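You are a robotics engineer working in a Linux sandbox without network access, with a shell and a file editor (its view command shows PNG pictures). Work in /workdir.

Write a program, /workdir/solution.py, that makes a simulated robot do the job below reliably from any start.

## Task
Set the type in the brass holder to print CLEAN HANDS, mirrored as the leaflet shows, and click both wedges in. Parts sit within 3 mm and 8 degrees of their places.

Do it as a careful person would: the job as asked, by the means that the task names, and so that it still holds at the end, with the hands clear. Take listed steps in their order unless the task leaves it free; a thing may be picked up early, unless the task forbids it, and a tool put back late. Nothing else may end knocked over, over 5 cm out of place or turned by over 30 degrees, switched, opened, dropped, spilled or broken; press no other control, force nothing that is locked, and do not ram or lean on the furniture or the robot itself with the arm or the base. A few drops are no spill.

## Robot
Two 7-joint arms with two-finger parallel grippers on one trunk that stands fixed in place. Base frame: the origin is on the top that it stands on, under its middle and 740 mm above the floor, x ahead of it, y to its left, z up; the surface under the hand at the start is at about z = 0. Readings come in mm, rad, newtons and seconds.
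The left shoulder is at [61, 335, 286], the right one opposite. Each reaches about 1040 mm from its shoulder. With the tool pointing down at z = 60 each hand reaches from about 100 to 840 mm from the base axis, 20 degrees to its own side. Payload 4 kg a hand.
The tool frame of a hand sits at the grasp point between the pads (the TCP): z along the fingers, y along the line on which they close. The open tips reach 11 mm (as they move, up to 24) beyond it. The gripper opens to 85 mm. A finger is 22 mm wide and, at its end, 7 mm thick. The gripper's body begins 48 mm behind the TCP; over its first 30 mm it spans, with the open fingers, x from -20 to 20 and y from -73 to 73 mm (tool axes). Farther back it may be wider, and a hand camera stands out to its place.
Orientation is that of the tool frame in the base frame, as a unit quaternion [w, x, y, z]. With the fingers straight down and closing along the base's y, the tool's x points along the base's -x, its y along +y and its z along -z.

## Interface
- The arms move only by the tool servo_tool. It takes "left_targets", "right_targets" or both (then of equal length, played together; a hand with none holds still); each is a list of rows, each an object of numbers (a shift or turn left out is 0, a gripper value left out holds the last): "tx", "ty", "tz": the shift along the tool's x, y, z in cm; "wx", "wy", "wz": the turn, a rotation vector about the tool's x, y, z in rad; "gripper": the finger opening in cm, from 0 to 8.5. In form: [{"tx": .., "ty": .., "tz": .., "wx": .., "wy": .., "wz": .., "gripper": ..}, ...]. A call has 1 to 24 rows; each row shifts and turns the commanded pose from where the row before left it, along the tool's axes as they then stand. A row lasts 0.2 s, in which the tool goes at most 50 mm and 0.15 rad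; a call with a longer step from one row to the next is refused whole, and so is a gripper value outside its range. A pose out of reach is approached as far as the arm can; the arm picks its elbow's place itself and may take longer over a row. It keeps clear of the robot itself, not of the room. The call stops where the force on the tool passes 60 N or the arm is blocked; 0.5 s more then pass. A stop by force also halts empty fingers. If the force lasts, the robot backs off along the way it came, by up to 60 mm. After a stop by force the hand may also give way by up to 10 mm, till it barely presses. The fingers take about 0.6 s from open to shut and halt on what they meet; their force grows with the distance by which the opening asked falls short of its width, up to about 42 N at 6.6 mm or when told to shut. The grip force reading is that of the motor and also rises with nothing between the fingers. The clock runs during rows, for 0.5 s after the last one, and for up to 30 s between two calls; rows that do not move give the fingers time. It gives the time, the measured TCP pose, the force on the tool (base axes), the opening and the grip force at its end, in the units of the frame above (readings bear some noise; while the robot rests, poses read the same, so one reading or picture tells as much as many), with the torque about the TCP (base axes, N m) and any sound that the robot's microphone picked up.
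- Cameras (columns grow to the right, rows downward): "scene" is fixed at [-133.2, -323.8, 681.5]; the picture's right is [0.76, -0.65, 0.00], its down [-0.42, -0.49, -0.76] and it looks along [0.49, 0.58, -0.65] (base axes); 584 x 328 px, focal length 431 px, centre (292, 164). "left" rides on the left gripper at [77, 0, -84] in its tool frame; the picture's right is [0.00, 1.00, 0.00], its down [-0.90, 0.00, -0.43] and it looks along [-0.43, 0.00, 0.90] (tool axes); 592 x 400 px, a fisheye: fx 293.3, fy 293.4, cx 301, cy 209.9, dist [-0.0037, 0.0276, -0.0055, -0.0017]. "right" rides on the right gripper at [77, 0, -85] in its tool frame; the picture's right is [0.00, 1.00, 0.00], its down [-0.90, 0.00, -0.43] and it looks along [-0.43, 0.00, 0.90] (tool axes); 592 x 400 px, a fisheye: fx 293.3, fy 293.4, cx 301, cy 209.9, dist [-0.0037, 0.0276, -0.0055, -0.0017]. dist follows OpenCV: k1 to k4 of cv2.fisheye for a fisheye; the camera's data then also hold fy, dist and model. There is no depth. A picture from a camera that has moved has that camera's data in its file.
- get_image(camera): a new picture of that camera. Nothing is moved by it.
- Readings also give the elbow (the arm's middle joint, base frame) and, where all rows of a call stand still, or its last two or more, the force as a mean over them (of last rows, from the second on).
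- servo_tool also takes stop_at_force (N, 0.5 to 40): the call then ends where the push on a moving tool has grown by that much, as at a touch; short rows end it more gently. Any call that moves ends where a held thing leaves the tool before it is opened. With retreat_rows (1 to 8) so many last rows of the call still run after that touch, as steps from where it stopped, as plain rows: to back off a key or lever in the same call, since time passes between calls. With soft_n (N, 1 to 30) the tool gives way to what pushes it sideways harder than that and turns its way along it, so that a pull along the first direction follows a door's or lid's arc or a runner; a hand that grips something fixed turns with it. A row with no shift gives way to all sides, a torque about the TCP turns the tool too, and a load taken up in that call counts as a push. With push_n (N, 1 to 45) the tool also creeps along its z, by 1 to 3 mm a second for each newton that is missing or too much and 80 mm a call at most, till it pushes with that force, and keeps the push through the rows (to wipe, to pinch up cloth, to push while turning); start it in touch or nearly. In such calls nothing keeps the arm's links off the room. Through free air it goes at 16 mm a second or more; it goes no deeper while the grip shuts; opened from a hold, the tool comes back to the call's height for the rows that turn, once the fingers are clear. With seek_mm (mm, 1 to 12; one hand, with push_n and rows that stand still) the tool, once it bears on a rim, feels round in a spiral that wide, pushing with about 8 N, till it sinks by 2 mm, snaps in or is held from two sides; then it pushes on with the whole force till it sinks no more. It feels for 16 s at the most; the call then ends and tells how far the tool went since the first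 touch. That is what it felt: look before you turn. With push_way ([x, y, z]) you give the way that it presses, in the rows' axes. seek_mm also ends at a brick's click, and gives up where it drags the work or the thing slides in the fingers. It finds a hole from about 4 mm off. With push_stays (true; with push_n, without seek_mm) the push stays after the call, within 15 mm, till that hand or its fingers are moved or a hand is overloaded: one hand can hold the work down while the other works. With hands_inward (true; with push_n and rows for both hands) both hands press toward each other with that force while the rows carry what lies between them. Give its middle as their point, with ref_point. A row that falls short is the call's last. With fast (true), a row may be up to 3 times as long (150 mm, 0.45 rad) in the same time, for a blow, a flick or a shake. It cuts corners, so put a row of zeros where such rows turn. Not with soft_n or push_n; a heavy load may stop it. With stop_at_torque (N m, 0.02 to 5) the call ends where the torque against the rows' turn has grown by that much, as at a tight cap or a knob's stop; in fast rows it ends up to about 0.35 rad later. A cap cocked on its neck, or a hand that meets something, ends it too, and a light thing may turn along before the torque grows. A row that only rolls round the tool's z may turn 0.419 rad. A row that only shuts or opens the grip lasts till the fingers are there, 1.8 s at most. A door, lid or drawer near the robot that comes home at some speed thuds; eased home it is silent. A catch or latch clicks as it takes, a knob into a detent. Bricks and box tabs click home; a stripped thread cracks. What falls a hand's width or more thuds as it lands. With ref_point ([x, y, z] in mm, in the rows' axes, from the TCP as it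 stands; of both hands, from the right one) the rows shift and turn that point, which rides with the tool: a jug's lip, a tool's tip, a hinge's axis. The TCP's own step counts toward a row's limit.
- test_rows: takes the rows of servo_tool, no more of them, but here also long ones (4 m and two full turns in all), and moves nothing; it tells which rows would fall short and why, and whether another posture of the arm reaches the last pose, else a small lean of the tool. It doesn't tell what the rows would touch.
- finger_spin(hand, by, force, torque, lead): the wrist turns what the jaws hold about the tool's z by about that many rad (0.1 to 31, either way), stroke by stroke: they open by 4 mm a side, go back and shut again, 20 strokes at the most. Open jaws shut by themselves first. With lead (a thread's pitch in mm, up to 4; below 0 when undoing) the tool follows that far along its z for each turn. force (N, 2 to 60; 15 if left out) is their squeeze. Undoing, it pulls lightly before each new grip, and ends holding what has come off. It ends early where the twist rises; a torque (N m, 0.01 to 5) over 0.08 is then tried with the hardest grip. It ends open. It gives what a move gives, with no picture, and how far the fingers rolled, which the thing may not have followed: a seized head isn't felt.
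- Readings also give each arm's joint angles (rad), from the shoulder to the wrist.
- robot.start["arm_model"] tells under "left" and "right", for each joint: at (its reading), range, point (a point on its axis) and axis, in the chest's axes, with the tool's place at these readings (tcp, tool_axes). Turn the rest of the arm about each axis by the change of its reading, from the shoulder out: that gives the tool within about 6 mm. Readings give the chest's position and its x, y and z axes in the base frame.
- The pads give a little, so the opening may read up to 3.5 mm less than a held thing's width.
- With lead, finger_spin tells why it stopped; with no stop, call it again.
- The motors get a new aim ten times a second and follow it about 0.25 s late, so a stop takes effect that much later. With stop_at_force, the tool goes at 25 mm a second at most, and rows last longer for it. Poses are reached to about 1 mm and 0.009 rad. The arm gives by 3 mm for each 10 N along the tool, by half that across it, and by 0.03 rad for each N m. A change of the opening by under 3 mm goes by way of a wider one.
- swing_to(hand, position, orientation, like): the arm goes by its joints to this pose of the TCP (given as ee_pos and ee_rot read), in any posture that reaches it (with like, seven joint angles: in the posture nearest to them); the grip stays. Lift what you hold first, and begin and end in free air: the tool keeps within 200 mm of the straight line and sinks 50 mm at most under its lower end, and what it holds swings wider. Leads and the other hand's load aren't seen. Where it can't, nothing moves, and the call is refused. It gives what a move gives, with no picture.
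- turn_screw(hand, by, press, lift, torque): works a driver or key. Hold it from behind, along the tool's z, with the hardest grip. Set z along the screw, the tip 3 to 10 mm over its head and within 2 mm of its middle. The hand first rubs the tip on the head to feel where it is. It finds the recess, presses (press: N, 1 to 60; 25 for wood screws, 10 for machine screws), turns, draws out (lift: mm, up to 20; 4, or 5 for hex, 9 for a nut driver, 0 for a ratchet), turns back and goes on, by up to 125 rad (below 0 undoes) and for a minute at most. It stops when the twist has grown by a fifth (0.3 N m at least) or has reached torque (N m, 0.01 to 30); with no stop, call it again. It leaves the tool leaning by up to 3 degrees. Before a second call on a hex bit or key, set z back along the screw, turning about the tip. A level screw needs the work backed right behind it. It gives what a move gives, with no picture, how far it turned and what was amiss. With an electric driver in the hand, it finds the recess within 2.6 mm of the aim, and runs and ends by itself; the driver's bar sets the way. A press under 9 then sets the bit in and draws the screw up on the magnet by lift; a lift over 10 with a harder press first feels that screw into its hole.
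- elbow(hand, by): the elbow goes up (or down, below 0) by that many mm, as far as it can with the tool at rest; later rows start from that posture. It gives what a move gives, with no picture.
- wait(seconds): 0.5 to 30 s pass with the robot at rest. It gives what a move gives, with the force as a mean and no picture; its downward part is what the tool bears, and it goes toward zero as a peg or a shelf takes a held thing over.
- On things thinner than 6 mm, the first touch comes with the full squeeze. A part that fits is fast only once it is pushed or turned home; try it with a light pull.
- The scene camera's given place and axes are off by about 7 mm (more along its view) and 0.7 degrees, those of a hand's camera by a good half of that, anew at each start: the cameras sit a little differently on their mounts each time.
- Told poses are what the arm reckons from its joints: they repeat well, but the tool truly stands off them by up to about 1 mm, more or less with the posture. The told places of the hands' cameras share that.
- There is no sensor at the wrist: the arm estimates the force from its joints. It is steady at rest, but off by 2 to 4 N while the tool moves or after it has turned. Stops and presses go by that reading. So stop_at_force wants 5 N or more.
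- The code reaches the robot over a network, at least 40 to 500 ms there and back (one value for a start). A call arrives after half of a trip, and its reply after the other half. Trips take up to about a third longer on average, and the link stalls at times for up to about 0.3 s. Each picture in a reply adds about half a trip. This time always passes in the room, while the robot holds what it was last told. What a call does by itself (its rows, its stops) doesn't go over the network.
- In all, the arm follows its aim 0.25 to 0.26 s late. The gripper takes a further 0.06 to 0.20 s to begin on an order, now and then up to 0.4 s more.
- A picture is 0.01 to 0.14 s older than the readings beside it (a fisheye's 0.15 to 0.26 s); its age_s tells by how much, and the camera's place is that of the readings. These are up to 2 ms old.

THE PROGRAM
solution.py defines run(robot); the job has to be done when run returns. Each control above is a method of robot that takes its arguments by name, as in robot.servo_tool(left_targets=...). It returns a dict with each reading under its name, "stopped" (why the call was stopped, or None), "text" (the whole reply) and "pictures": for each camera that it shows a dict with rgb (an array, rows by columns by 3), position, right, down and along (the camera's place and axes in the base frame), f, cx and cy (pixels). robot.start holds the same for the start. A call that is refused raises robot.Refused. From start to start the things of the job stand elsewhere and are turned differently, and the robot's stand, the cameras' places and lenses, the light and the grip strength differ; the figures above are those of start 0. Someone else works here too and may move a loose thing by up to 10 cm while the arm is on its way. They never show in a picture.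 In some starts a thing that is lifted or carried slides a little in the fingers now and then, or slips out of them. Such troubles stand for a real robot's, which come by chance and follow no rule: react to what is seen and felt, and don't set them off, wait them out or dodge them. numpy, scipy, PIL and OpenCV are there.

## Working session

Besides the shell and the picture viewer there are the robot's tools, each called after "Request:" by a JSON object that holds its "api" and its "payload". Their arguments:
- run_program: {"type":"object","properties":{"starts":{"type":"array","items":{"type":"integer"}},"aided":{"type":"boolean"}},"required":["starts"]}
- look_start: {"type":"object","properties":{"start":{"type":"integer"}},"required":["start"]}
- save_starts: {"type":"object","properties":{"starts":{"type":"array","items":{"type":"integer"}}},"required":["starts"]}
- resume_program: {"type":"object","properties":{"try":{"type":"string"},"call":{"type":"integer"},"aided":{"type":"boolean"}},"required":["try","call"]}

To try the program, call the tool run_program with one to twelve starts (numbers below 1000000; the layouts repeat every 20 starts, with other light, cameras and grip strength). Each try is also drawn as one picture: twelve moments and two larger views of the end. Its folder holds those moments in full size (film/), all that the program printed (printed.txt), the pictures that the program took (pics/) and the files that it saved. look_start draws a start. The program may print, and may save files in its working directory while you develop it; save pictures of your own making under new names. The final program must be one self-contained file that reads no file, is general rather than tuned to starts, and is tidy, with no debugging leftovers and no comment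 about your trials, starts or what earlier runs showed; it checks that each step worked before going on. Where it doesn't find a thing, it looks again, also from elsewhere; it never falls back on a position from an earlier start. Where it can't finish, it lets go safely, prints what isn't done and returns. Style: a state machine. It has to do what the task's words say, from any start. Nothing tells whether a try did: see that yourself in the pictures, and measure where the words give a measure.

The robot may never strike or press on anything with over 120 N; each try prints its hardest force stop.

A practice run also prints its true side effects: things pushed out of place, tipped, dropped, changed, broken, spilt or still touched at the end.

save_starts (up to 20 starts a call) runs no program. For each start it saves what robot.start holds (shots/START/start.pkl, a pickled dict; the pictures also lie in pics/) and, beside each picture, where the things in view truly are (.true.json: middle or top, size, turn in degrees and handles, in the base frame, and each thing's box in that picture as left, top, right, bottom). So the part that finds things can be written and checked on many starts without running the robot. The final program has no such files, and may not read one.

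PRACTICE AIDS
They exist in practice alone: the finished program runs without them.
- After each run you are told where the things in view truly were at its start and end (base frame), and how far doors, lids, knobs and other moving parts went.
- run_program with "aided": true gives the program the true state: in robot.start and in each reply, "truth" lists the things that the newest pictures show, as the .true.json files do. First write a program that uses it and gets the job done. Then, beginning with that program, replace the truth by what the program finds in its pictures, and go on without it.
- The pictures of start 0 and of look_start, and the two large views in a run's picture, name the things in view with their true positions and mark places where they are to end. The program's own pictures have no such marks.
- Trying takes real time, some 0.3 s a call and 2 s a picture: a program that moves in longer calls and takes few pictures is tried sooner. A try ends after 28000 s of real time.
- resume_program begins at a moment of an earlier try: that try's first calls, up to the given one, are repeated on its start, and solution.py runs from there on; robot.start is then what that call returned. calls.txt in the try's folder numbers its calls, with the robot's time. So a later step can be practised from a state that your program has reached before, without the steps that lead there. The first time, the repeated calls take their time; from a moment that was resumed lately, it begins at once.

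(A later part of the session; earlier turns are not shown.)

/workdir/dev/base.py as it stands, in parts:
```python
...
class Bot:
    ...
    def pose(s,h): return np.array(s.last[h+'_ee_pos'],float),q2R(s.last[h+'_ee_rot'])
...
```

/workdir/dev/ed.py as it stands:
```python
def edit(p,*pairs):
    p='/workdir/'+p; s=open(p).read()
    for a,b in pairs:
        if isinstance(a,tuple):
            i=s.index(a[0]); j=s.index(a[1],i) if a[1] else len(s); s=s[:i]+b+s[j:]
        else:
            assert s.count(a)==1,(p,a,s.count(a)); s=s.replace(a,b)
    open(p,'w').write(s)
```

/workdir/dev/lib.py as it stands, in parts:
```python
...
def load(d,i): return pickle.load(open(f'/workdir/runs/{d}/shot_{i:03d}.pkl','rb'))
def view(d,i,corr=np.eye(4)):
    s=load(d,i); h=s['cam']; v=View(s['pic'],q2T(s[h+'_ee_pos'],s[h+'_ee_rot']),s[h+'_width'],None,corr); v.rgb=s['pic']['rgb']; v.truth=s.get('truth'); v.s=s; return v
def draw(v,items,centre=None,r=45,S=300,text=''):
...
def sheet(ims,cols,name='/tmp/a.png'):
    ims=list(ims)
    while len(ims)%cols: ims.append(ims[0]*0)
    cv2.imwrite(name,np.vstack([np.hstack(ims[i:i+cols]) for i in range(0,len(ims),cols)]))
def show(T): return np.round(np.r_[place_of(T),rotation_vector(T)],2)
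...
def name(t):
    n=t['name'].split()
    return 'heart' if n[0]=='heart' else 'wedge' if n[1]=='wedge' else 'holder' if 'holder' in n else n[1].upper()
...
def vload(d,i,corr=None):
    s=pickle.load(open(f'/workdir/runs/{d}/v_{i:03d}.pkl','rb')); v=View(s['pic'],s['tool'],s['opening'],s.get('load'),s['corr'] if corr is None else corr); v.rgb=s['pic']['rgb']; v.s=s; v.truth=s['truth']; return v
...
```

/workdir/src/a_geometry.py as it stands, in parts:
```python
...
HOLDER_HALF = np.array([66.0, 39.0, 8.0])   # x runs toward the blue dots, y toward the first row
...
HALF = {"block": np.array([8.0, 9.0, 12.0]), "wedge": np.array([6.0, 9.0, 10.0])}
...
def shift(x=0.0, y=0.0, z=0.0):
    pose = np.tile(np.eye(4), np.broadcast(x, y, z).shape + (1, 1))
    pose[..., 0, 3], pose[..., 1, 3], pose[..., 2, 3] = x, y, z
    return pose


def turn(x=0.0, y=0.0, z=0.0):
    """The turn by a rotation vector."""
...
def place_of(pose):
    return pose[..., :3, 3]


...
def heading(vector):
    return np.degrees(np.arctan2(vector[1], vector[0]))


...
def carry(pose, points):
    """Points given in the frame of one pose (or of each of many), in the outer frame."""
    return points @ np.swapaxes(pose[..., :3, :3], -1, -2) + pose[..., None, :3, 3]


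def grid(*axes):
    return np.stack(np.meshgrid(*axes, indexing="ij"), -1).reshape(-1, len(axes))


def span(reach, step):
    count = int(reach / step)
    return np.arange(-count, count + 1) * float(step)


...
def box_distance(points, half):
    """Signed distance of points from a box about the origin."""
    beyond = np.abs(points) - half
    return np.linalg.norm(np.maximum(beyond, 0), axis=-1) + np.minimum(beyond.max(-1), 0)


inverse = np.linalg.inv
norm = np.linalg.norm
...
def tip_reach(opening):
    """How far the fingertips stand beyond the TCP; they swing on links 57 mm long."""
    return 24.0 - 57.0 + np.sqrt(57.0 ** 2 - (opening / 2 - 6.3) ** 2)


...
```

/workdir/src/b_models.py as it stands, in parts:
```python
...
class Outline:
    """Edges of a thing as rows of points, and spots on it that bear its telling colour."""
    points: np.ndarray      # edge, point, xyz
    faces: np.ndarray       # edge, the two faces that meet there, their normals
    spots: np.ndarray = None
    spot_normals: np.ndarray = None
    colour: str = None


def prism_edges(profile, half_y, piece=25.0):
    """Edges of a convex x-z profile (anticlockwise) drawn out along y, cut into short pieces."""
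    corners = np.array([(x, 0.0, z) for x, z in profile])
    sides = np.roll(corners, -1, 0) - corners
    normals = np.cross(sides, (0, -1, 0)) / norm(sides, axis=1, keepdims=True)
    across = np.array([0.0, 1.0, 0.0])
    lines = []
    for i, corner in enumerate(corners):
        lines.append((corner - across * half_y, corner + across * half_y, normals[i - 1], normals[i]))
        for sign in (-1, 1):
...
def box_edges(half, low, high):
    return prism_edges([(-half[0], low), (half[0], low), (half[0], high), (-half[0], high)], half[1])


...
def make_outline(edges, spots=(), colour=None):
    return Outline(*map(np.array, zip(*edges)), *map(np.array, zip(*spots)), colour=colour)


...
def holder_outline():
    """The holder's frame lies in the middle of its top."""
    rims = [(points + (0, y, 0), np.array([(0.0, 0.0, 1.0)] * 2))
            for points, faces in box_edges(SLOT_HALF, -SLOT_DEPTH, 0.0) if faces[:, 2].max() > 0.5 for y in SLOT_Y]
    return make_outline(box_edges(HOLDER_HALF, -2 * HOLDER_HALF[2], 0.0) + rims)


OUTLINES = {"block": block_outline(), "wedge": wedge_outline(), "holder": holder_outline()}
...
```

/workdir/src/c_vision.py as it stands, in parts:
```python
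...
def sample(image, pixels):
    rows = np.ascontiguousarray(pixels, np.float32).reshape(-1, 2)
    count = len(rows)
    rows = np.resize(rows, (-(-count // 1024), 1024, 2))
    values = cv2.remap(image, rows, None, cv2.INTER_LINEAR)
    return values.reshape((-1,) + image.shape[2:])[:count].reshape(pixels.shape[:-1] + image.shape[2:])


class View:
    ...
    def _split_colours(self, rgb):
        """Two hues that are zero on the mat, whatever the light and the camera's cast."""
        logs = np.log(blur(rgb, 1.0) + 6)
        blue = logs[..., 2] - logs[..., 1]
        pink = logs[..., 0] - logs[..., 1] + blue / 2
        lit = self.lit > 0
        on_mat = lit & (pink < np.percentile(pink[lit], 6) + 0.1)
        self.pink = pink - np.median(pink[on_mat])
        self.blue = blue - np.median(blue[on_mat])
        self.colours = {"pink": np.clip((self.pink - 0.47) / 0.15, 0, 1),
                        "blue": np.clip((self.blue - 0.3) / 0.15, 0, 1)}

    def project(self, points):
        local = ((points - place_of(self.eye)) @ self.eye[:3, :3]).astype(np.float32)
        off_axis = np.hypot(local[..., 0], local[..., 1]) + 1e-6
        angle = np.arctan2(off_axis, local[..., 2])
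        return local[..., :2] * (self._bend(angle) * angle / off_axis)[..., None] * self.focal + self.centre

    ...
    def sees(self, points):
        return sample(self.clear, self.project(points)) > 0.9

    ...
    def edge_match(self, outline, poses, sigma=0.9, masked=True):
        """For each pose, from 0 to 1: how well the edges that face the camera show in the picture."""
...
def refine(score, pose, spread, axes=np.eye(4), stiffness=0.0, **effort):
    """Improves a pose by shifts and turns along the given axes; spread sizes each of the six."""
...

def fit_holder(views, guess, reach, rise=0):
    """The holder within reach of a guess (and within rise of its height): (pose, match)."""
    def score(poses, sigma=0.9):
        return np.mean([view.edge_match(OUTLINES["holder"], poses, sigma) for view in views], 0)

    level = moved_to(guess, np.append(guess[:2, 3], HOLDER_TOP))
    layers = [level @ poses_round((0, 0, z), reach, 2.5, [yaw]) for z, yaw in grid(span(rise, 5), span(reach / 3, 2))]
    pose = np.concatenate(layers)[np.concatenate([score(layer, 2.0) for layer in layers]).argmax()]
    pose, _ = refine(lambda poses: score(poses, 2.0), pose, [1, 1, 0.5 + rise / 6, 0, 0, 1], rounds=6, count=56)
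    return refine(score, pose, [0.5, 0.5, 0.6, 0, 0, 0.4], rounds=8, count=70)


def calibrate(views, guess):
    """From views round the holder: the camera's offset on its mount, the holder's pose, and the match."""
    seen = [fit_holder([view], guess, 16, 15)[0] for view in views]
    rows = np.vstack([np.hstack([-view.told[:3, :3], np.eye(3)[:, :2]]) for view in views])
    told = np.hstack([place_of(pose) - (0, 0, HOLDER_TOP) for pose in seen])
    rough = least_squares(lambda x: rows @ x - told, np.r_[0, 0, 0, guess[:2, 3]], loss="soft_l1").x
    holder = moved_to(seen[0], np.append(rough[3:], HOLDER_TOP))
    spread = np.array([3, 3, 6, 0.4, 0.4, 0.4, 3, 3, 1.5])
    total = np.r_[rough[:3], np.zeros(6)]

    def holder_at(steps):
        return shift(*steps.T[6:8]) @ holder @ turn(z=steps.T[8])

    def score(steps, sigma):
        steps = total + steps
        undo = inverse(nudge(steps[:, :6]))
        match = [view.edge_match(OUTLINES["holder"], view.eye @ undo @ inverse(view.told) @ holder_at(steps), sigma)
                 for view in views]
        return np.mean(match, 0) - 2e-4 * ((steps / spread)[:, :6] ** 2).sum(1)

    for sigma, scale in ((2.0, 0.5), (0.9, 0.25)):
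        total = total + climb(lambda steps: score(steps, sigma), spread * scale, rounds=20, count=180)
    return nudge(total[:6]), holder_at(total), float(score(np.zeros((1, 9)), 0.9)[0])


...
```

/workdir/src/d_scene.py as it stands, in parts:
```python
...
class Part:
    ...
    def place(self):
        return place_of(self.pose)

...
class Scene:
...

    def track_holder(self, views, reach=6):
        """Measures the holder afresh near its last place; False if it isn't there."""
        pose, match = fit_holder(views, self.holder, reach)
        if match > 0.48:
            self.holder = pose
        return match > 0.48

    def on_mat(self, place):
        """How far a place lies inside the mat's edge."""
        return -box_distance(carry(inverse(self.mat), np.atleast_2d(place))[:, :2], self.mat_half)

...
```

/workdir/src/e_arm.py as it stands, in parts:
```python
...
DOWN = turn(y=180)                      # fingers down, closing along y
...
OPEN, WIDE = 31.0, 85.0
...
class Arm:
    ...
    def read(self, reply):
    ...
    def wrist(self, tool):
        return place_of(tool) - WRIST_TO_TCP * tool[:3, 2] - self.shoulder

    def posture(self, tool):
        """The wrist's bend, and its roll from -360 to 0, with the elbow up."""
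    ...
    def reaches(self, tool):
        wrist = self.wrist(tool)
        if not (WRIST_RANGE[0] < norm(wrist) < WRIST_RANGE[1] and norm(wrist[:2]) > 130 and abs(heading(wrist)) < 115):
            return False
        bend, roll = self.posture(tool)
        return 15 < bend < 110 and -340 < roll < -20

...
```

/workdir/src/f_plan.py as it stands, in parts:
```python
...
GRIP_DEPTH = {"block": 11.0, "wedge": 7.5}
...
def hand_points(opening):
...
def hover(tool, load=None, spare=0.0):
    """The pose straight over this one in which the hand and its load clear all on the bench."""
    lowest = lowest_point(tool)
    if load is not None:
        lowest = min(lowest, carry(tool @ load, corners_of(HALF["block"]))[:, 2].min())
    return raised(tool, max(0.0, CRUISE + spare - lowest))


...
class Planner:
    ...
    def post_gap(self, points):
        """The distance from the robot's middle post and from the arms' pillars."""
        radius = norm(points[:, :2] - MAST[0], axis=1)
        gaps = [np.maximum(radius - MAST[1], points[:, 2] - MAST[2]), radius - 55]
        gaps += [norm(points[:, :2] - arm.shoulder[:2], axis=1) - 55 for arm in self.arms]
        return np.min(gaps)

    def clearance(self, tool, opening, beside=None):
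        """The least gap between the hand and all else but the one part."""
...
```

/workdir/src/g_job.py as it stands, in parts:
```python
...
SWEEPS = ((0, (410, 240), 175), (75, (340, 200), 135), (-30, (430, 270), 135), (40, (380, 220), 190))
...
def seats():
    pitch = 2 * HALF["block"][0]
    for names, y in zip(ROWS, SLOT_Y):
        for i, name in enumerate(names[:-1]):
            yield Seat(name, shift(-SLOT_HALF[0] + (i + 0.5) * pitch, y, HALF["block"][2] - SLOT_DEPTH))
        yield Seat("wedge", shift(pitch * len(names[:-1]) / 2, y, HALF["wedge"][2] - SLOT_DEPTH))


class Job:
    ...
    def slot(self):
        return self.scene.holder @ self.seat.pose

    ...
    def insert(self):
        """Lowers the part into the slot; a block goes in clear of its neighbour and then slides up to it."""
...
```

```bash
cd /workdir && cat > dev/t18.py <<'E'
exec(open('/workdir/dev/lib.py').read())
ims=[]
for d,i in (('017_start2',66),('017_start2',67),('017_start5',70),('017_start5',71)):
    v=vload(d,i); H=v.s['holder']; p,m=fit_holder([v],H,6)
    sc=v.edge_match(OUTLINES['holder'],H@shift(np.arange(-8,8.1,1)))
    print(d,i,show(H),show(p),round(m,2),sc.round(2))
    ims.append(draw(v,[('holder',p)],S=740))
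sheet(ims,2)
E
python3 dev/t18.py; grep -n -B22 -A30 "shows False" runs/017_start6/printed.txt | cut -c1-170 | grep -v " j \["
```

```text
017_start2 66 [304.75  82.62  22.48  -0.    -0.   -90.39] [305.02  82.69  22.14  -0.    -0.   -90.44] 0.59 [0.57 0.56 0.54 0.53 0.53 0.53 0.53 0.58 0.58 0.55 0.53 0.54 0.56 0.55 0.54 0.53 0.53]
017_start2 67 [305.02  82.69  22.14  -0.    -0.   -90.44] [304.76  88.46  22.72  -0.    -0.   -90.38] 0.59 [0.53 0.55 0.58 0.57 0.55 0.55 0.54 0.56 0.58 0.57 0.56 0.55 0.55 0.55 0.56 0.56 0.56]
017_start5 70 [304.4  136.14  23.39  -0.    -0.   -90.28] [304.68 135.42  22.67  -0.    -0.   -90.48] 0.58 [0.53 0.56 0.55 0.54 0.53 0.53 0.52 0.53 0.57 0.57 0.54 0.53 0.54 0.55 0.54 0.53 0.53]
017_start5 71 [304.68 135.42  22.67  -0.    -0.   -90.48] [304.82 140.86  22.42  -0.    -0.   -90.51] 0.58 [0.54 0.57 0.58 0.58 0.57 0.56 0.56 0.57 0.57 0.58 0.57 0.56 0.55 0.55 0.55 0.55 0.55]
500-    pic 77 left approach
501-    part wedge [398.7 283.8  16.    0.    0.   88.7] 0.87
502-      truth wedge [398.0, 285.0, 16.0] 88.0 0 est-true [ 0.7 -1.2  0. ]
503-STATE grasp call 469 t 632 13 ('wedge', [399.0, 284.0, 16.0])
504-    mv l 634.0 [398.6 277.4  58.4] e [0.6 0.5 0.5] [0.1 0.1 0. ] F [ 2.  0. -0.] w 30.9
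505-    mv l 635.9 [398.6 277.4  42.4] e [ 0.1 -0.2  0.5] [0.1 0.1 0. ] F [-1.  2.  1.] w 30.9
506-    mv l 640.0 [398.6 277.3  85.9] e [ 0.4  0.4 -0.1] [-0.4 -0.3  0. ] F [ 1. -1. -0.] w 18.0
507-STATE bring call 473 t 640 13 ('wedge', [399.0, 284.0, 16.0])
509-    pic 78 left bring
510-    held d [-0.5   0.77 -0.05] [0.  3.1 0.5] match 0.85 holder [304.8  33.7  22.7  -0.   -0.  -90.1]
511-      truth wedge [284.0, -12.0, 60.0] 90.0 1 est-true [ 0.  -1.5 -0.2]
512-STATE insert call 476 t 643 13 ('wedge', [399.0, 284.0, 16.0])
513-    mv l 645.1 [283.9 -18.9  78.8] e [0.7 0.7 0. ] [ 0.1 -0.1  0.4] F [ 1. -0. -2.] w 18.0
514-    mv l 646.9 [283.9 -18.9  62.8] e [ 0.3 -0.1 -0.5] [ 0.1 -0.1 -0.2] F [ 0. -1.  3.] w 18.0
515-    mv l 649.3 [283.9 -18.9  51.8] e [-0.1 -0.5  0.7] [0.  0.  0.2] F [2. 0. 0.] w 18.0
516-    mv l 652.2 [283.9 -19.1  71.5] e [-0.4  0.7  0.2] [0.  0.  0.1] F [-1.  1. -2.] w 26.1
517-STATE verify call 481 t 652 13 ('wedge', [399.0, 284.0, 16.0])
518-    mv l 654.3 [283.9 -43.7  80.9] e [-0.1  0.  -0. ] [0.  0.  0.2] F [-1.  0. -1.] w 30.9
519-    pic 79 left verify
520:    shows False wedge False None 0.0 [ 0. -0.  0.  0.  0. -0.]
521-Setback: the part does not show in its seat
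522-STATE recover call 484 t 654 13 ('wedge', [399.0, 284.0, 16.0])
523-    mv l 657.8 [283.9 -43.7  80.9] e [0. 0. 0.] [ 0. -0.  0.] F [0. 0. 0.] w 30.9
524-    mv l 659.9 [284.5 -69.7 110. ] e [-0.2 -0.1  0.9] [ 0.  -0.2 -0.2] F [-0. -0. -1.] w 85.2
525-    pic 80 left recover
527-    mv l 665.4 [229.5 -14.7 110. ] e [-0.  -1.   0.5] [-0.2  0.2  0. ] F [ 1. -0. -1.] w 85.2
528-    pic 81 left recover
531-    pic 82 left recover
532-    mat [360.   35.5   6.    0.    0.   90. ] [397. 168.] holder [304.8  39.8  22.6  -0.   -0.  -90.2] [array([-1.7, -2.8, -3.6,  0.2, -0.3, -0. ]), array([-0.7, -0.5
533-    loose [('Y', [399, -94, 18], 0.92), ('T', [342, 163, 18], 0.92), ('wedge', [284, -16, 22], 0.88)] hints []
534-STATE choose call 499 t 671 13 ('wedge', [399.0, 284.0, 16.0])
535-STATE inspect call 499 t 671 13 ('wedge', [399.0, 284.0, 16.0])
536-    mv l 675.8 [304.8  94.8 100. ] e [-0.4  0.6 -0.1] [-0.2  0.3  0.2] F [-1. -2. -1.] w 85.2
537-    pic 83 left inspect
540-    pic 84 left inspect
541-STATE choose call 507 t 683 13 ('wedge', [399.0, 284.0, 16.0])
542-STATE choose call 507 t 683 14 ('wedge', [399.0, 284.0, 16.0])
543-STATE lock call 507 t 683 14 ('wedge', [399.0, 284.0, 16.0])
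548-    mv l 699.3 [283.9 -23.3  70.9] e [0.1 0.5 0.1] [ 0.   0.2 -0. ] F [0. 0. 1.] w 0.0
549-    pic 85 left lock
550-    mv l 701.1 [284.4 -22.   63.2] e [-0.2  0.2 -0.4] [ 0.   0.2 -0.4] F [-0. -1.  1.] w 0.0
```

View /tmp/a.png

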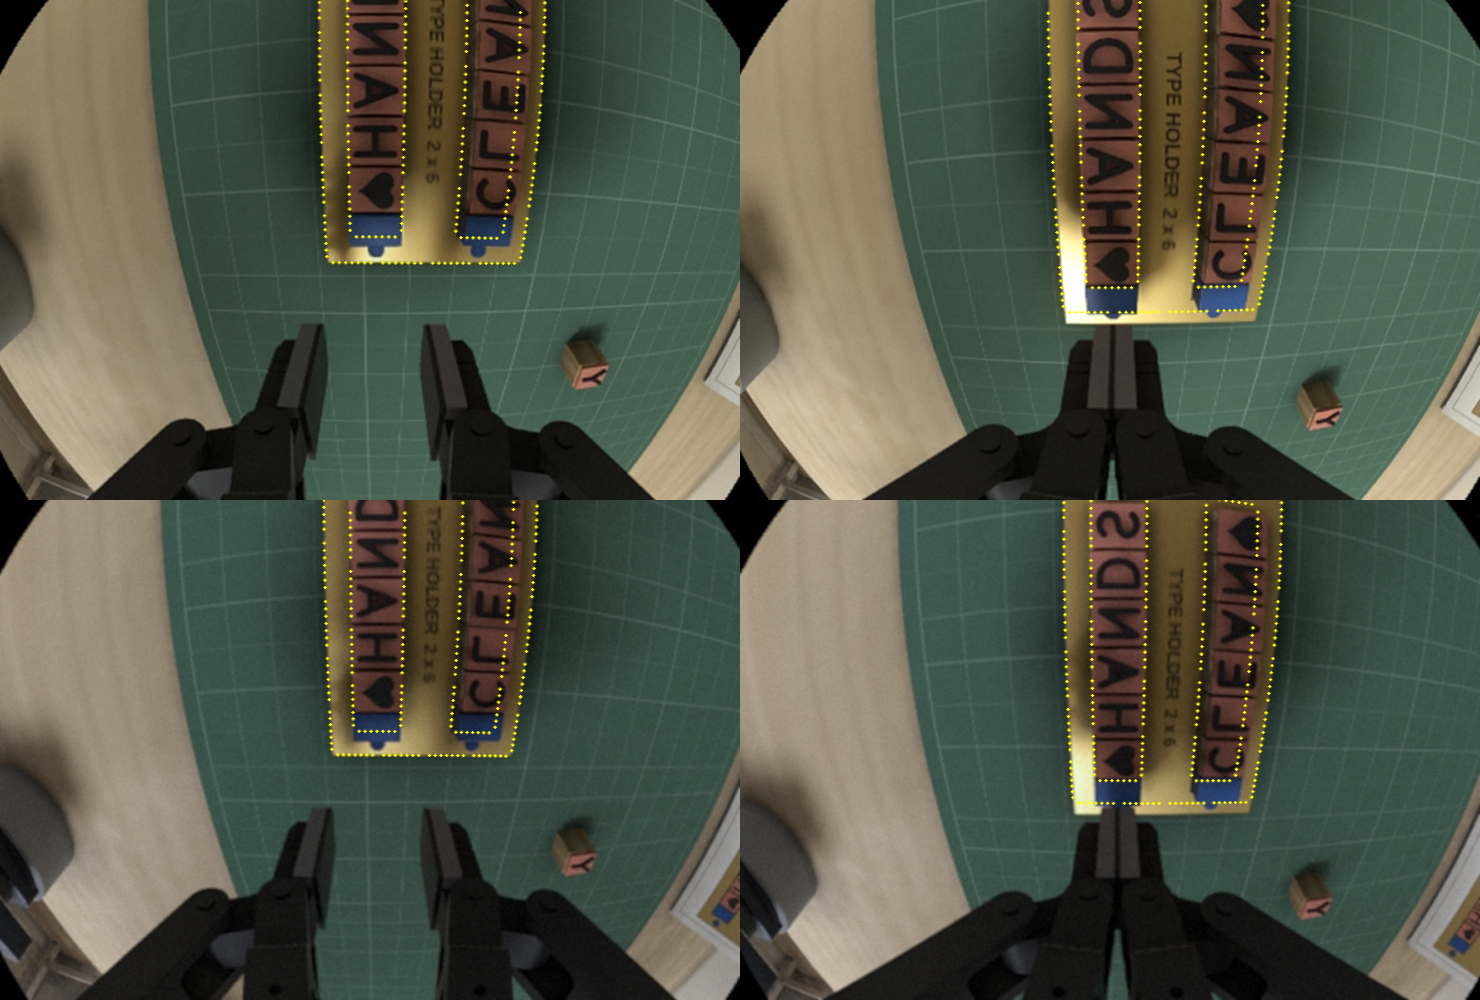

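```bash
cd /workdir && cat > dev/jl.py <<'E'
exec(open('/workdir/dev/lib.py').read())
class U(pickle.Unpickler):
    def persistent_load(s,k): return None if k in('robot','none') else itertools.cycle(SWEEPS) if k=='cycle' else globals()[k]
def jload(d,c): return U(open(f'/workdir/runs/{d}/job_{c:04d}.pkl','rb')).load()
E
cat > dev/t19.py <<'E'
exec(open('/workdir/dev/jl.py').read())
job,nm=jload('017_start7',314); P=job.planner; part=job.part; print(nm,show(part.pose),show(job.slot))
half=HALF['block']; reach = shift(12.4 - half[0], 0, half[2] - GRIP_DEPTH[part.kind] + tip_reach(18))
for arm,flip,yaw in itertools.product(job.arms,(0,180),(0,180)):
    g=reach@turn(z=yaw)@DOWN; pick=part.pose@turn(z=flip)@g; put=job.slot@g
    print(arm.side,flip,yaw,'pick',P.reaches(arm,pick),np.round(arm.posture(pick)),round(P.clearance(pick,31,part),1),'put',P.reaches(arm,put),np.round(arm.posture(put)),round(norm(arm.wrist(put))),round(norm(arm.wrist(hover(put,spare=25)))),round(P.post_gap(carry(put,hand_points(OPEN)))))
print([(p.name,p.place.round().tolist()) for p in job.scene.loose])
E
python3 dev/t19.py; cat dev/t16.py
```

```text
examine [ 209. -115.   18.    0.    0.  140.] [233.78 131.42  24.82  -0.    -0.   -90.34]
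left 0 0 pick True [  37. -148.] 12.0 put False [ 15. -41.] 277 293 103
left 0 180 pick True [  37. -328.] 12.0 put False [  15. -221.] 277 293 100
left 180 0 pick True [  38. -329.] 12.0 put False [ 15. -41.] 277 293 103
left 180 180 pick True [  38. -149.] 12.0 put False [  15. -221.] 277 293 100
right 0 0 pick False [  13. -276.] 12.0 put True [  41. -160.] 495 504 103
right 0 180 pick False [ 13. -96.] 12.0 put True [  41. -340.] 495 504 100
right 180 0 pick False [ 12. -94.] 12.0 put True [  41. -160.] 495 504 103
right 180 180 pick False [  12. -274.] 12.0 put True [  41. -340.] 495 504 100
[('wedge', [410.0, 94.0, 16.0]), ('T', [291.0, 214.0, 18.0]), ('D', [316.0, 140.0, 18.0]), ('heart', [372.0, -148.0, 18.0]), ('N', [195.0, -183.0, 18.0]), ('Y', [347.0, -47.0, 18.0]), ('H', [377.0, -197.0, 18.0]), ('A', [314.0, -187.0, 18.0]), ('S', [209.0, -115.0, 18.0])]
from lib import *
import lib
def flat(line,closed=False):
    up=np.array([[0,0,1.]]*2); out=[]
    for a,b in zip(line[:-1],line[1:]):
        a,b=np.r_[a,0],np.r_[b,0]; n=int(np.ceil(norm(b-a)/25))
        for i in range(n): out.append((a+((i+np.linspace(.12,.88,7))/n)[:,None]*(b-a),up))
    return out
box=box_edges(HOLDER_HALF,-16,0.)
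def ends(g=0): return [e for y in SLOT_Y for s in (-1,1) for e in flat([(s*(55.1+g),y-9.6),(s*(55.1+g),y+9.6)])]
def sides(g=0): return [e for y in SLOT_Y for s in (-1,1) for e in flat([(-55.1,y+s*(9.6+g)),(55.1,y+s*(9.6+g))])]
def dots(r): return [e for y in SLOT_Y for e in flat(arc(DOT_X,y,r,r,0,360)[::2])]
models={'box':box,'ends':box+ends(),'ends.5':box+ends(.5),'ends+dots':box+ends()+dots(2.9),'ends+2dots':box+ends()+dots(2.9)*2,'all':box+ends()+dots(2.9)+sides()}
V=[]
for d in ('010_start0','010_start1'):
    for f in sorted(glob.glob(f'/workdir/runs/{d}/v_*.pkl')):
        if pickle.load(open(f,'rb'))['tag'] in('bring','verify'): v=vload(d,int(f[-7:-4])); v.d=d; V.append(v)
for k,m in models.items():
    OUTLINES['holder']=make_outline(m); R=[]
    for v in V:
        P,q=fit_holder([v],v.s['holder'],6); R.append([*P[:3,3],heading(P[:3,0]),q])
    R=np.array(R); print(k,'match',R[:,4].min().round(2),R[:,4].mean().round(2))
    for d in ('010_start0','010_start1'):
        for c in ('left','right'):
            r=R[[v.d==d and v.s['cam']==c for v in V]]; print('    ',len(r),r.mean(0)[:4].round(2),r.std(0)[:4].round(2),np.abs(r-np.median(r,0)).max(0)[:4].round(2))
```

```bash
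cd /workdir && cat > /tmp/e.py <<'E'
import sys; sys.path.insert(0,'dev')
from ed import edit
edit('src/b_models.py',
 ('    colour: str = None\n','''    colour: str = None

    def unhidden(self, eye, boxes):
        """The outline without the edges that the boxes (pose, half sizes) hide from the eye."""
        toward = (eye - self.points) / norm(eye - self.points, axis=-1, keepdims=True)
        rays = self.points + np.arange(2, 50, 2)[:, None, None, None] * toward
        hidden = np.zeros(self.points.shape[:2], bool)
        for pose, half in boxes:
            hidden |= (box_distance(carry(inverse(pose), rays), half) < 0).any(0)
        shown = hidden.mean(1) < 0.4
        return Outline(self.points[shown], self.faces[shown])
'''))
edit('src/c_vision.py',
 ('''def fit_holder(views, guess, reach, rise=0):
    """The holder within reach of a guess (and within rise of its height): (pose, match)."""
    def score(poses, sigma=0.9):
        return np.mean([view.edge_match(OUTLINES["holder"], poses, sigma) for view in views], 0)
''','''def fit_holder(views, guess, reach, rise=0, contents=()):
    """The holder within reach of a guess (and within rise of its height): (pose, match)."""
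    boxes = [(part.pose, HALF[part.kind]) for part in contents]
    outlines = [OUTLINES["holder"].unhidden(place_of(inverse(guess) @ view.eye), boxes) for view in views]

    def score(poses, sigma=0.9):
        return np.mean([view.edge_match(outline, poses, sigma) for view, outline in zip(views, outlines)], 0)
'''))
E
python3 /tmp/e.py
cat > dev/t20.py <<'E'
exec(open('/workdir/dev/lib.py').read())
rng=np.random.default_rng(1); S=list(seats()); R={}
for d in sys.argv[1:]:
    T=None
    for f in sorted(glob.glob(f'/workdir/runs/{d}/v_*.pkl')):
        s=pickle.load(open(f,'rb'))
        for t in s['truth'] or []:
            if name(t)=='holder': T=shift(*t['centre'][:2],22)@turn(z=t['yaw'])
        if s['tag'] not in('bring','verify','lock','inspect'): continue
        v=vload(d,int(f[-7:-4])); n=len(s['seated'])+(s['tag']=='verify'); C=[Part(x.kind,x.pose) for x in S[:n]]
        g=T@shift(*rng.uniform(-3,3,2))
        out=[]
        for c in ((),C):
            P,q=fit_holder([v],g,6,contents=c); e=inverse(T)@P
            prof=v.edge_match(OUTLINES['holder'].unhidden(place_of(inverse(g)@v.eye),[(p.pose,HALF[p.kind]) for p in c]),P@shift(np.r_[np.arange(-9,-2.4,.5),np.arange(2.5,9.1,.5)]))
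            out.append([*e[:3,3],heading(e[:3,0]),q,q-prof.max()])
        R.setdefault((d,s['cam']),[]).append((out,f[-7:-4],s['tag'],n))
for k,r in R.items():
    a=np.array([x[0] for x in r]); med=np.median(a,0)
    print(k,len(r),'med',med[1].round(2),'maxdev old',np.abs(a-med)[:,0,:4].max(0).round(1),'new',np.abs(a-med)[:,1,:4].max(0).round(1),'min q',a[:,:,4].min(0).round(2),'min margin',a[:,:,5].min(0).round(3))
    for x in r:
        if abs(x[0][1][0]-med[1][0])>1.8 or x[0][1][5]<0.02: print('     ',x[1:],np.round(x[0][1],2))
E
time python3 dev/t20.py 017_start2 017_start3 017_start5 017_start6 017_start9
```

```text
('017_start2', 'left') 29 med [ 0.82 -0.33  0.01 -0.35  0.67  0.08] maxdev old [0.6 1.1 1.3 0.5] new [0.5 0.8 0.9 0.4] min q [0.6  0.61] min margin [0.028 0.033]
('017_start2', 'right') 9 med [ 1.04  1.    0.29 -0.27  0.7   0.04] maxdev old [5.5 0.3 1.  0.2] new [0.3 0.4 0.6 0.2] min q [0.58 0.63] min margin [-0.008  0.021]
('017_start3', 'left') 15 med [-0.97 -0.98  0.42  0.27  0.65  0.08] maxdev old [4.3 0.6 1.9 0.4] new [4.  0.4 0.8 0.4] min q [0.56 0.55] min margin [-0.036 -0.065]
      ('069', 'verify', 14) [-4.94 -1.42  0.8   0.21  0.55 -0.07]
('017_start3', 'right') 21 med [ 0.52 -1.38  0.54  0.05  0.64  0.08] maxdev old [0.9 0.5 1.1 0.4] new [1.1 0.5 1.  0.3] min q [0.56 0.57] min margin [0.027 0.03 ]
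('017_start5', 'right') 16 med [-0.87 -1.27  0.28 -0.56  0.66  0.11] maxdev old [0.7 1.2 0.7 0.3] new [0.8 1.1 0.5 0.3] min q [0.59 0.59] min margin [0.047 0.048]
('017_start5', 'left') 22 med [-1.11  0.57  0.3  -0.32  0.68  0.07] maxdev old [2.3 0.5 1.3 0.5] new [0.7 0.4 0.7 0.3] min q [0.58 0.59] min margin [-0.007  0.02 ]
('017_start6', 'left') 28 med [ 1.    0.24  0.05 -0.14  0.65  0.08] maxdev old [4.8 0.5 1.6 0.6] new [1.2 0.6 0.9 0.6] min q [0.54 0.61] min margin [-0.011  0.029]
('017_start6', 'right') 10 med [-1.01  0.46 -0.11 -0.02  0.7   0.09] maxdev old [0.8 0.5 1.  0.4] new [0.7 0.3 0.5 0.2] min q [0.58 0.61] min margin [0.028 0.042]
('017_start9', 'left') 19 med [ 0.27  0.21  0.15 -0.    0.63  0.08] maxdev old [0.9 0.5 1.8 0.6] new [0.8 0.5 1.1 0.2] min q [0.57 0.59] min margin [0.026 0.034]
('017_start9', 'right') 17 med [ 0.64  0.61  0.26 -0.02  0.69  0.09] maxdev old [0.5 0.5 1.1 0.3] new [0.4 0.4 0.9 0.2] min q [0.59 0.62] min margin [0.022 0.036]
real	0m41.599s
user	0m39.917s
sys	0m0.737s
```

```bash
cd /workdir && cat > /tmp/e.py <<'E'
import sys; sys.path.insert(0,'dev')
from ed import edit
edit('src/b_models.py',
 ('''    """The holder's frame lies in the middle of its top."""''','''    """The holder's frame lies in the middle of its top. Its short ends alone tell its place lengthwise, so they count more."""'''),
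 ('''    return make_outline(box_edges(HOLDER_HALF, -2 * HOLDER_HALF[2], 0.0) + rims)''',
  '''    box = box_edges(HOLDER_HALF, -2 * HOLDER_HALF[2], 0.0)
    ends = [edge for edge in box if np.ptp(edge[0][:, 1]) > 1]
    return make_outline(box + rims + 2 * ends)'''))
edit('src/c_vision.py',
 ('''    return refine(score, pose, [0.5, 0.5, 0.6, 0, 0, 0.4], rounds=8, count=70)
''','''    lengthwise = pose @ shift(span(8, 0.5))
    return refine(score, lengthwise[score(lengthwise).argmax()], [0.5, 0.5, 0.6, 0, 0, 0.4], rounds=8, count=70)
'''))
E
python3 /tmp/e.py; time python3 dev/t20.py 017_start2 017_start3 017_start5 017_start6 017_start9 011_start10 011_start13 011_start14 011_start4 010_start0 010_start1
```

```text
('017_start2', 'left') 29 med [ 0.8  -0.33 -0.06 -0.33  0.69  0.15] maxdev old [1.  0.8 1.6 0.4] new [1.  0.8 1.  0.4] min q [0.61 0.61] min margin [0.047 0.046]
('017_start2', 'right') 9 med [ 0.89  1.    0.29 -0.32  0.72  0.07] maxdev old [0.4 0.4 1.  0.1] new [0.4 0.4 0.6 0.2] min q [0.59 0.63] min margin [0.015 0.046]
('017_start3', 'left') 15 med [-0.94 -0.98  0.54  0.25  0.68  0.13] maxdev old [1.4 0.7 1.9 0.4] new [1.1 0.6 1.1 0.4] min q [0.56 0.57] min margin [0.051 0.079]
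('017_start3', 'right') 21 med [ 0.57 -1.38  0.37  0.1   0.67  0.15] maxdev old [0.9 0.5 1.8 0.3] new [1.1 0.5 0.9 0.4] min q [0.57 0.57] min margin [0.025 0.022]
('017_start5', 'right') 16 med [-0.85 -1.27  0.35 -0.53  0.67  0.19] maxdev old [0.8 1.3 0.7 0.3] new [0.8 1.1 0.6 0.2] min q [0.59 0.59] min margin [0.048 0.046]
('017_start5', 'left') 22 med [-1.13  0.56  0.31 -0.3   0.7   0.13] maxdev old [1.  0.5 1.7 0.5] new [0.6 0.4 0.7 0.2] min q [0.58 0.59] min margin [0.02 0.04]
('017_start6', 'left') 28 med [ 1.01  0.23  0.07 -0.1   0.68  0.12] maxdev old [1.3 0.5 1.7 0.5] new [1.1 0.6 0.9 0.5] min q [0.58 0.62] min margin [0.03  0.061]
('017_start6', 'right') 10 med [-1.03  0.49 -0.19 -0.01  0.73  0.18] maxdev old [0.9 0.5 1.2 0.3] new [0.8 0.2 0.6 0.2] min q [0.59 0.62] min margin [0.043 0.064]
('017_start9', 'left') 19 med [0.3  0.2  0.13 0.04 0.65 0.12] maxdev old [1.4 0.7 1.4 0.7] new [0.9 0.6 1.3 0.7] min q [0.56 0.58] min margin [0.034 0.045]
('017_start9', 'right') 17 med [0.56 0.63 0.07 0.   0.71 0.17] maxdev old [0.8 0.6 1.2 0.3] new [0.8 0.5 1.1 0.2] min q [0.63 0.64] min margin [0.057 0.076]
('011_start10', 'left') 23 med [-0.03 -1.26  0.43 -0.23  0.67  0.15] maxdev old [1.2 0.8 1.2 0.4] new [0.9 0.6 0.9 0.4] min q [0.57 0.59] min margin [0.032 0.038]
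('011_start10', 'right') 9 med [ 0.88 -0.04  0.08 -0.63  0.67  0.12] maxdev old [0.9 1.4 0.7 0.3] new [1.  1.4 0.2 0.3] min q [0.6  0.61] min margin [0.04  0.042]
('011_start13', 'left') 20 med [-0.97 -1.37  0.46 -0.03  0.68  0.14] maxdev old [1.4 0.7 1.9 0.5] new [1.6 0.9 1.3 0.3] min q [0.59 0.59] min margin [0.028 0.04 ]
('011_start13', 'right') 12 med [0.8  0.3  0.35 0.13 0.69 0.14] maxdev old [1.1 0.5 0.8 0.2] new [1.2 0.5 0.4 0.2] min q [0.61 0.64] min margin [0.039 0.044]
('011_start14', 'left') 31 med [ 0.09 -0.34  0.13 -0.06  0.68  0.17] maxdev old [1.2 0.5 1.6 0.5] new [1.3 0.7 0.9 0.3] min q [0.59 0.59] min margin [0.062 0.057]
('011_start14', 'right') 1 med [ 1.18 -1.07 -0.12 -0.03  0.67  0.12] maxdev old [0. 0. 0. 0.] new [0. 0. 0. 0.] min q [0.67 0.67] min margin [0.088 0.118]
('011_start4', 'left') 15 med [ 1.01  0.95  0.4  -0.11  0.71  0.16] maxdev old [0.4 0.6 1.  0.2] new [0.5 0.6 0.8 0.2] min q [0.61 0.61] min margin [0.039 0.051]
('011_start4', 'right') 17 med [-1.04  0.54  0.21 -0.34  0.66  0.13] maxdev old [0.8 0.5 1.7 0.3] new [0.3 0.5 0.7 0.3] min q [0.58 0.57] min margin [0.049 0.052]
('010_start0', 'left') 6 med [-1.06  0.1   0.17  0.48  0.7   0.16] maxdev old [0.3 0.3 0.6 0.3] new [0.6 0.3 0.4 0.2] min q [0.65 0.66] min margin [0.104 0.107]
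('010_start0', 'right') 30 med [-0.77 -1.37 -0.01  0.22  0.68  0.17] maxdev old [1.  0.8 1.2 0.4] new [0.9 0.7 0.8 0.4] min q [0.59 0.59] min margin [0.054 0.058]
('010_start1', 'right') 22 med [-0.68  0.36 -0.18 -0.08  0.67  0.17] maxdev old [1.  0.6 1.  0.6] new [1.  0.7 0.7 0.7] min q [0.58 0.62] min margin [0.021 0.068]
('010_start1', 'left') 18 med [0.32 0.28 0.12 0.37 0.69 0.17] maxdev old [0.5 1.1 0.8 0.4] new [0.5 1.1 0.5 0.3] min q [0.58 0.61] min margin [0.029 0.041]
real	1m52.789s
user	1m50.465s
sys	0m0.990s
```

```bash
cd /workdir && cat > dev/t21.py <<'E'
exec(open('/workdir/dev/lib.py').read())
rng=np.random.default_rng(1); S=list(seats()); R=[]
box=box_edges(HOLDER_HALF,-16,0.); ENDS=make_outline([e for e in box if np.ptp(e[0][:,1])>1])
def brass(v,P):
    pts=carry(P,np.vstack([grid(span(62,4),[-34.5,0,34.5],[0])]))
    px=v.project(pts); w=sample(v.clear,px); b=sample(((v.pink>0.12)|(v.blue<-0.1)).astype(np.float32),px); return (w*b).sum()/(w.sum()+1)
for d in sys.argv[1:]:
    T=None
    for f in sorted(glob.glob(f'/workdir/runs/{d}/v_*.pkl')):
        s=pickle.load(open(f,'rb'))
        for t in s['truth'] or []:
            if name(t)=='holder': T=shift(*t['centre'][:2],22)@turn(z=t['yaw'])
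        if s['tag'] not in('bring','verify','lock','inspect'): continue
        v=vload(d,int(f[-7:-4])); n=len(s['seated'])+(s['tag']=='verify'); C=[Part(x.kind,x.pose) for x in S[:n]]
        for k in range(4):
            g=T@shift(*(rng.uniform(-3,3,2) if k==0 else (rng.choice((-1,1))*rng.uniform(12,70),rng.uniform(-5,5)) if k<2 else rng.uniform(-50,50,2)))@turn(z=rng.uniform(-2,2))
            P,q=fit_holder([v],g,6,contents=C); e=inverse(T)@P
            R.append([norm(e[:2,3]),q,v.edge_match(ENDS,P[None])[0],brass(v,P),k])
R=np.array(R); ok=R[:,0]<3.5
print('true',ok.sum(),[np.percentile(R[ok,i],[0,2,10,50]).round(2) for i in(1,2,3)]); print('false',(~ok).sum(),[np.percentile(R[~ok,i],[50,90,98,100]).round(2) for i in(1,2,3)])
print(R[~ok][np.argsort(-R[~ok,1])[:15]].round(2))
E
time python3 dev/t21.py 017_start2 017_start3 017_start6 017_start9
```

```text
true 180 [array([0.51, 0.57, 0.61, 0.68]), array([0.34, 0.53, 0.58, 0.71]), array([0.94, 0.95, 0.98, 0.99])]
false 412 [array([0.36, 0.51, 0.59, 0.65]), array([0.3 , 0.49, 0.62, 0.71]), array([0.64, 0.96, 0.99, 0.99])]
[[25.92  0.65  0.53  0.93  1.  ]
 [26.1   0.62  0.54  0.91  2.  ]
 [47.96  0.62  0.53  0.    3.  ]
 [18.3   0.59  0.5   0.98  1.  ]
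 [35.15  0.59  0.47  0.98  3.  ]
 [32.93  0.59  0.43  0.99  1.  ]
 [ 4.59  0.59  0.24  0.99  3.  ]
 [ 9.99  0.59  0.55  0.98  2.  ]
 [36.16  0.59  0.44  0.98  1.  ]
 [53.72  0.58  0.51  0.97  1.  ]
 [35.52  0.58  0.46  0.97  1.  ]
 [11.53  0.57  0.51  0.99  1.  ]
 [36.87  0.57  0.39  0.98  2.  ]
 [37.89  0.57  0.46  0.98  1.  ]
 [17.39  0.57  0.37  0.99  1.  ]]
real	1m11.500s
user	1m10.678s
sys	0m0.365s
```

```bash
cd /workdir && cat > /tmp/e.py <<'E'
import sys; sys.path.insert(0,'dev')
from ed import edit
edit('src/c_vision.py',
 ('def calibrate(views, guess):','''def border_match(views, holder):
    """Along the worst of the holder's sides in sight, the share that has no mat within it and mat beyond."""
    shares = []
    for axis, sign in itertools.product((0, 1), (-1, 1)):
        out = sign * np.eye(3)[axis]
        side = out * HOLDER_HALF + np.linspace(-0.9, 0.9, 12)[:, None] * np.eye(3)[1 - axis] * HOLDER_HALF
        points = carry(holder, np.array([side - 3 * out, side + 4 * out, side + 4 * out - (0, 0, 2 * HOLDER_HALF[2])]))
        agree = []
        for view in views:
            mat = sample(view.mat, view.project(points)) > 0.5
            agree += list((~mat[0] & (mat[1] | mat[2]))[view.sees(points).all(0)])
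        shares.append(np.mean(agree) if len(agree) > 3 else np.nan)
    return 0.0 if np.isnan(shares[:2]).all() else np.nanmin(shares)


def calibrate(views, guess):'''),
 ('''        self.colours = {"pink"''','''        self.mat = ((self.pink < 0.15) & (np.abs(self.blue - 0.08) < 0.22)).astype(np.float32)
        self.colours = {"pink"'''))
E
python3 /tmp/e.py; sed -i 's/v.edge_match(ENDS,P\[None\])\[0\],brass(v,P),k\]/v.edge_match(ENDS,P[None])[0],border_match([v],P),k]); R[-1].append(int(f[-7:-4])); R[-1].append(int(d.split("start")[1])/; s/^print(R\[~ok\].*/F=R[~ok\&(R[:,1]>.45)]; print(F[np.argsort(-F[:,3])[:12]].round(2)); F=R[ok]; print(F[np.argsort(F[:,3])[:12]].round(2))/' dev/t21.py; time python3 dev/t21.py 017_start2 017_start3 017_start6 017_start9 011_start10 011_start14
```

```text
true 252 [array([0.51, 0.58, 0.61, 0.68]), array([0.34, 0.54, 0.58, 0.71]), array([0.  , 0.2 , 0.84, 1.  ])]
false 596 [array([0.36, 0.52, 0.59, 0.65]), array([0.3 , 0.49, 0.61, 0.71]), array([0.  , 0.  , 0.  , 0.89])]
[[ 4.59  0.59  0.24  0.89  3.   40.    9.  ]
 [ 5.28  0.54  0.51  0.08  1.   49.    3.  ]
 [12.11  0.54  0.31  0.    1.   22.    2.  ]
 [ 9.99  0.59  0.55  0.    2.   21.    2.  ]
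 [12.69  0.46  0.32  0.    1.   28.    2.  ]
 [10.2   0.47  0.71  0.    3.   31.    2.  ]
 [12.17  0.55  0.36  0.    1.   38.    2.  ]
 [12.16  0.55  0.31  0.    3.   21.    2.  ]
 [14.24  0.53  0.13  0.    1.   45.    2.  ]
 [22.56  0.49  0.31  0.    3.   45.    2.  ]
 [20.69  0.46  0.32  0.    1.   46.    2.  ]
 [23.48  0.46  0.27  0.    1.   48.    2.  ]]
[[ 1.16  0.67  0.72  0.    0.   21.    3.  ]
 [ 1.28  0.63  0.59  0.2   0.   57.    2.  ]
 [ 0.67  0.63  0.6   0.2   0.   48.    6.  ]
 [ 0.53  0.59  0.55  0.2   0.   81.    9.  ]
 [ 1.16  0.59  0.55  0.2   0.   77.   10.  ]
 [ 1.34  0.6   0.56  0.2   0.   85.   10.  ]
 [ 0.67  0.58  0.55  0.33  0.   86.    9.  ]
 [ 2.13  0.58  0.52  0.33  0.   68.    3.  ]
 [ 1.77  0.57  0.53  0.4   0.   39.    3.  ]
 [ 1.87  0.62  0.59  0.4   0.   73.    6.  ]
 [ 1.85  0.6   0.55  0.43  0.   69.    3.  ]
 [ 0.41  0.6   0.57  0.43  0.   82.    9.  ]]
real	1m39.538s
user	1m38.492s
sys	0m0.412s
```

```bash
cd /workdir && cat > dev/t22.py <<'E'
exec(open('/workdir/dev/lib.py').read())
ims=[]
for d,i in (('017_start3',21),('017_start2',57),('017_start9',81),('017_start3',39)):
    v=vload(d,i); H=v.s['holder']; p,m=fit_holder([v],H,6); im=np.ascontiguousarray(v.rgb[:,:,::-1]).copy(); im[v.mat>.5]//=2
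    for axis, sign in itertools.product((0, 1), (-1, 1)):
        out = sign * np.eye(3)[axis]
        side = out * HOLDER_HALF + np.linspace(-0.9, 0.9, 12)[:, None] * np.eye(3)[1 - axis] * HOLDER_HALF
        points = carry(p, np.array([side - 3 * out, side + 4 * out, side + 4 * out - (0, 0, 2 * HOLDER_HALF[2])]))
        for c,q in zip(((0,0,255),(0,255,255),(255,255,0)),v.project(points[:,v.sees(points).all(0)]) if v.sees(points).all(0).any() else []):
            for u in q: cv2.circle(im,tuple(u.round().astype(int)),1,c,-1)
    ims.append(im)
sheet(ims,2)
E
python3 dev/t22.py
```

```text
(no output)
```

View /tmp/a.png

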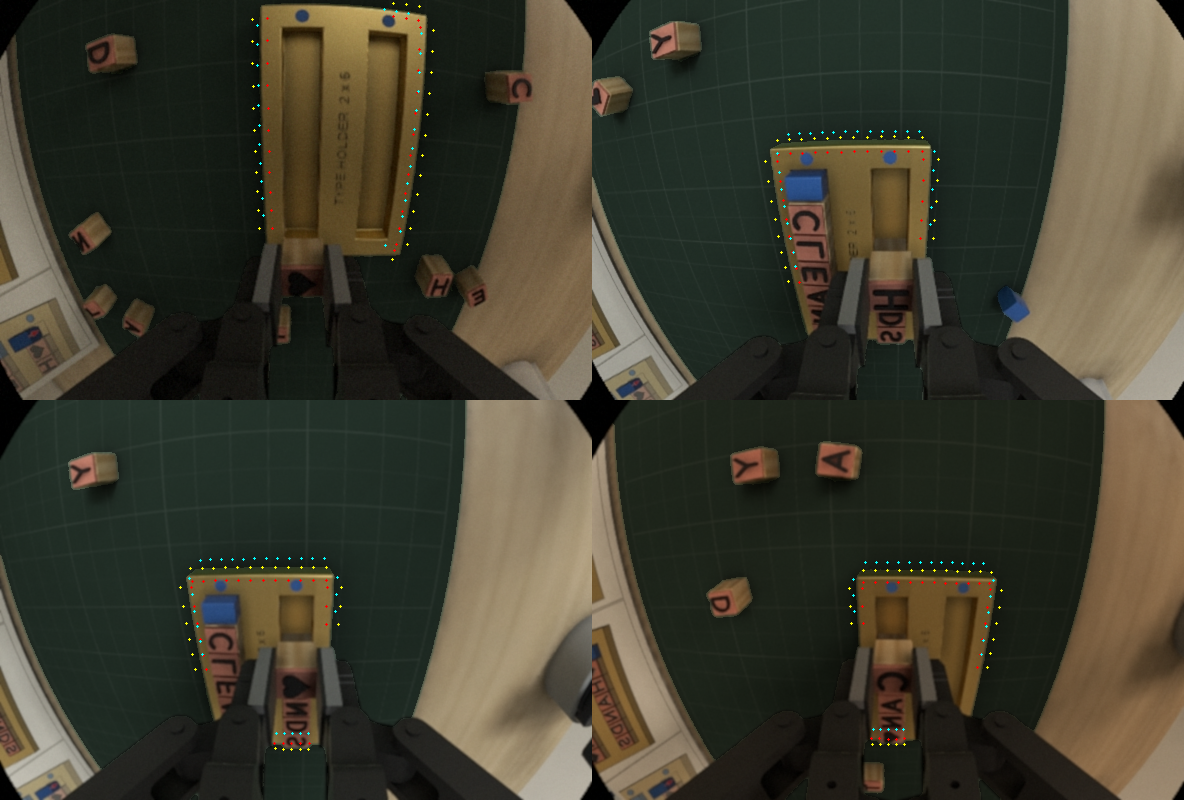

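```bash
cd /workdir && cat > /tmp/e.py <<'E'
import sys; sys.path.insert(0,'dev')
from ed import edit
edit('src/c_vision.py',
 (('def border_match(views, holder):','def calibrate(views, guess):'),'''def border_match(views, holder):
    """From 0 to 1: how well an end and a long side of the holder lie where the mat begins to show."""
    shares = np.zeros((2, 2))
    for axis, side in np.ndindex(2, 2):
        out = (2 * side - 1) * np.eye(3)[axis]
        line = (out + np.linspace(-0.9, 0.9, 15)[:, None] * np.eye(3)[1 - axis]) * HOLDER_HALF
        agree = []
        for view in views:
            faced = (place_of(inverse(holder) @ view.eye) - line[0]) @ out > 0
            points = carry(holder, np.array([line - 3 * out, line + 4 * out - (0, 0, 2 * HOLDER_HALF[2] * faced)]))
            within, beyond = sample(view.mat, view.project(points)) > 0.5
            agree += list((beyond & ~within)[view.sees(points).all(0)])
        shares[axis, side] = sum(agree) / max(len(agree), 4)
    return shares.max(1).min()


'''))
edit('src/d_scene.py',
 (('    def track_holder(self, views, reach=6):','    def on_mat('),'''    def track_holder(self, views, reach=6):
        """Measures the holder afresh near its last place; False if it isn't there."""
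        pose, match = fit_holder(views, self.holder, reach, contents=self.seated)
        found = match > 0.6 or match > 0.48 and border_match(views, pose) > 0.5
        if found:
            self.holder = pose
        return found

'''))
E
python3 /tmp/e.py;  time python3 dev/t21.py 017_start2 017_start3 017_start6 017_start9 011_start10 011_start14 017_start5 011_start4
```

```text
true 335 [array([0.51, 0.58, 0.61, 0.68]), array([0.34, 0.55, 0.58, 0.7 ]), array([1., 1., 1., 1.])]
false 793 [array([0.36, 0.51, 0.58, 0.65]), array([0.3 , 0.49, 0.62, 0.72]), array([0., 0., 0., 1.])]
[[ 5.28  0.54  0.51  1.    1.   49.    3.  ]
 [ 4.59  0.59  0.24  0.91  3.   40.    9.  ]
 [ 6.74  0.45  0.45  0.8   3.   41.    4.  ]
 [ 6.9   0.48  0.41  0.5   3.   40.   10.  ]
 [ 7.33  0.5   0.62  0.14  3.   27.    5.  ]
 [10.2   0.47  0.71  0.    3.   31.    2.  ]
 [12.69  0.46  0.32  0.    1.   28.    2.  ]
 [ 9.99  0.59  0.55  0.    2.   21.    2.  ]
 [14.24  0.53  0.13  0.    1.   45.    2.  ]
 [22.56  0.49  0.31  0.    3.   45.    2.  ]
 [20.69  0.46  0.32  0.    1.   46.    2.  ]
 [23.48  0.46  0.27  0.    1.   48.    2.  ]]
[[ 0.89  0.68  0.73  1.    0.   21.    2.  ]
 [ 0.83  0.65  0.67  1.    0.   22.    2.  ]
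 [ 0.95  0.7   0.73  1.    0.   24.    2.  ]
 [ 0.9   0.66  0.68  1.    0.   25.    2.  ]
 [ 1.56  0.65  0.65  1.    0.   27.    2.  ]
 [ 1.14  0.68  0.74  1.    0.   28.    2.  ]
 [ 0.65  0.67  0.67  1.    0.   30.    2.  ]
 [ 1.07  0.7   0.74  1.    0.   31.    2.  ]
 [ 1.03  0.71  0.74  1.    1.   31.    2.  ]
 [ 0.98  0.63  0.6   1.    0.   33.    2.  ]
 [ 0.93  0.71  0.74  1.    0.   34.    2.  ]
 [ 0.9   0.7   0.74  1.    2.   34.    2.  ]]
real	2m22.195s
user	2m20.440s
sys	0m0.540s
```

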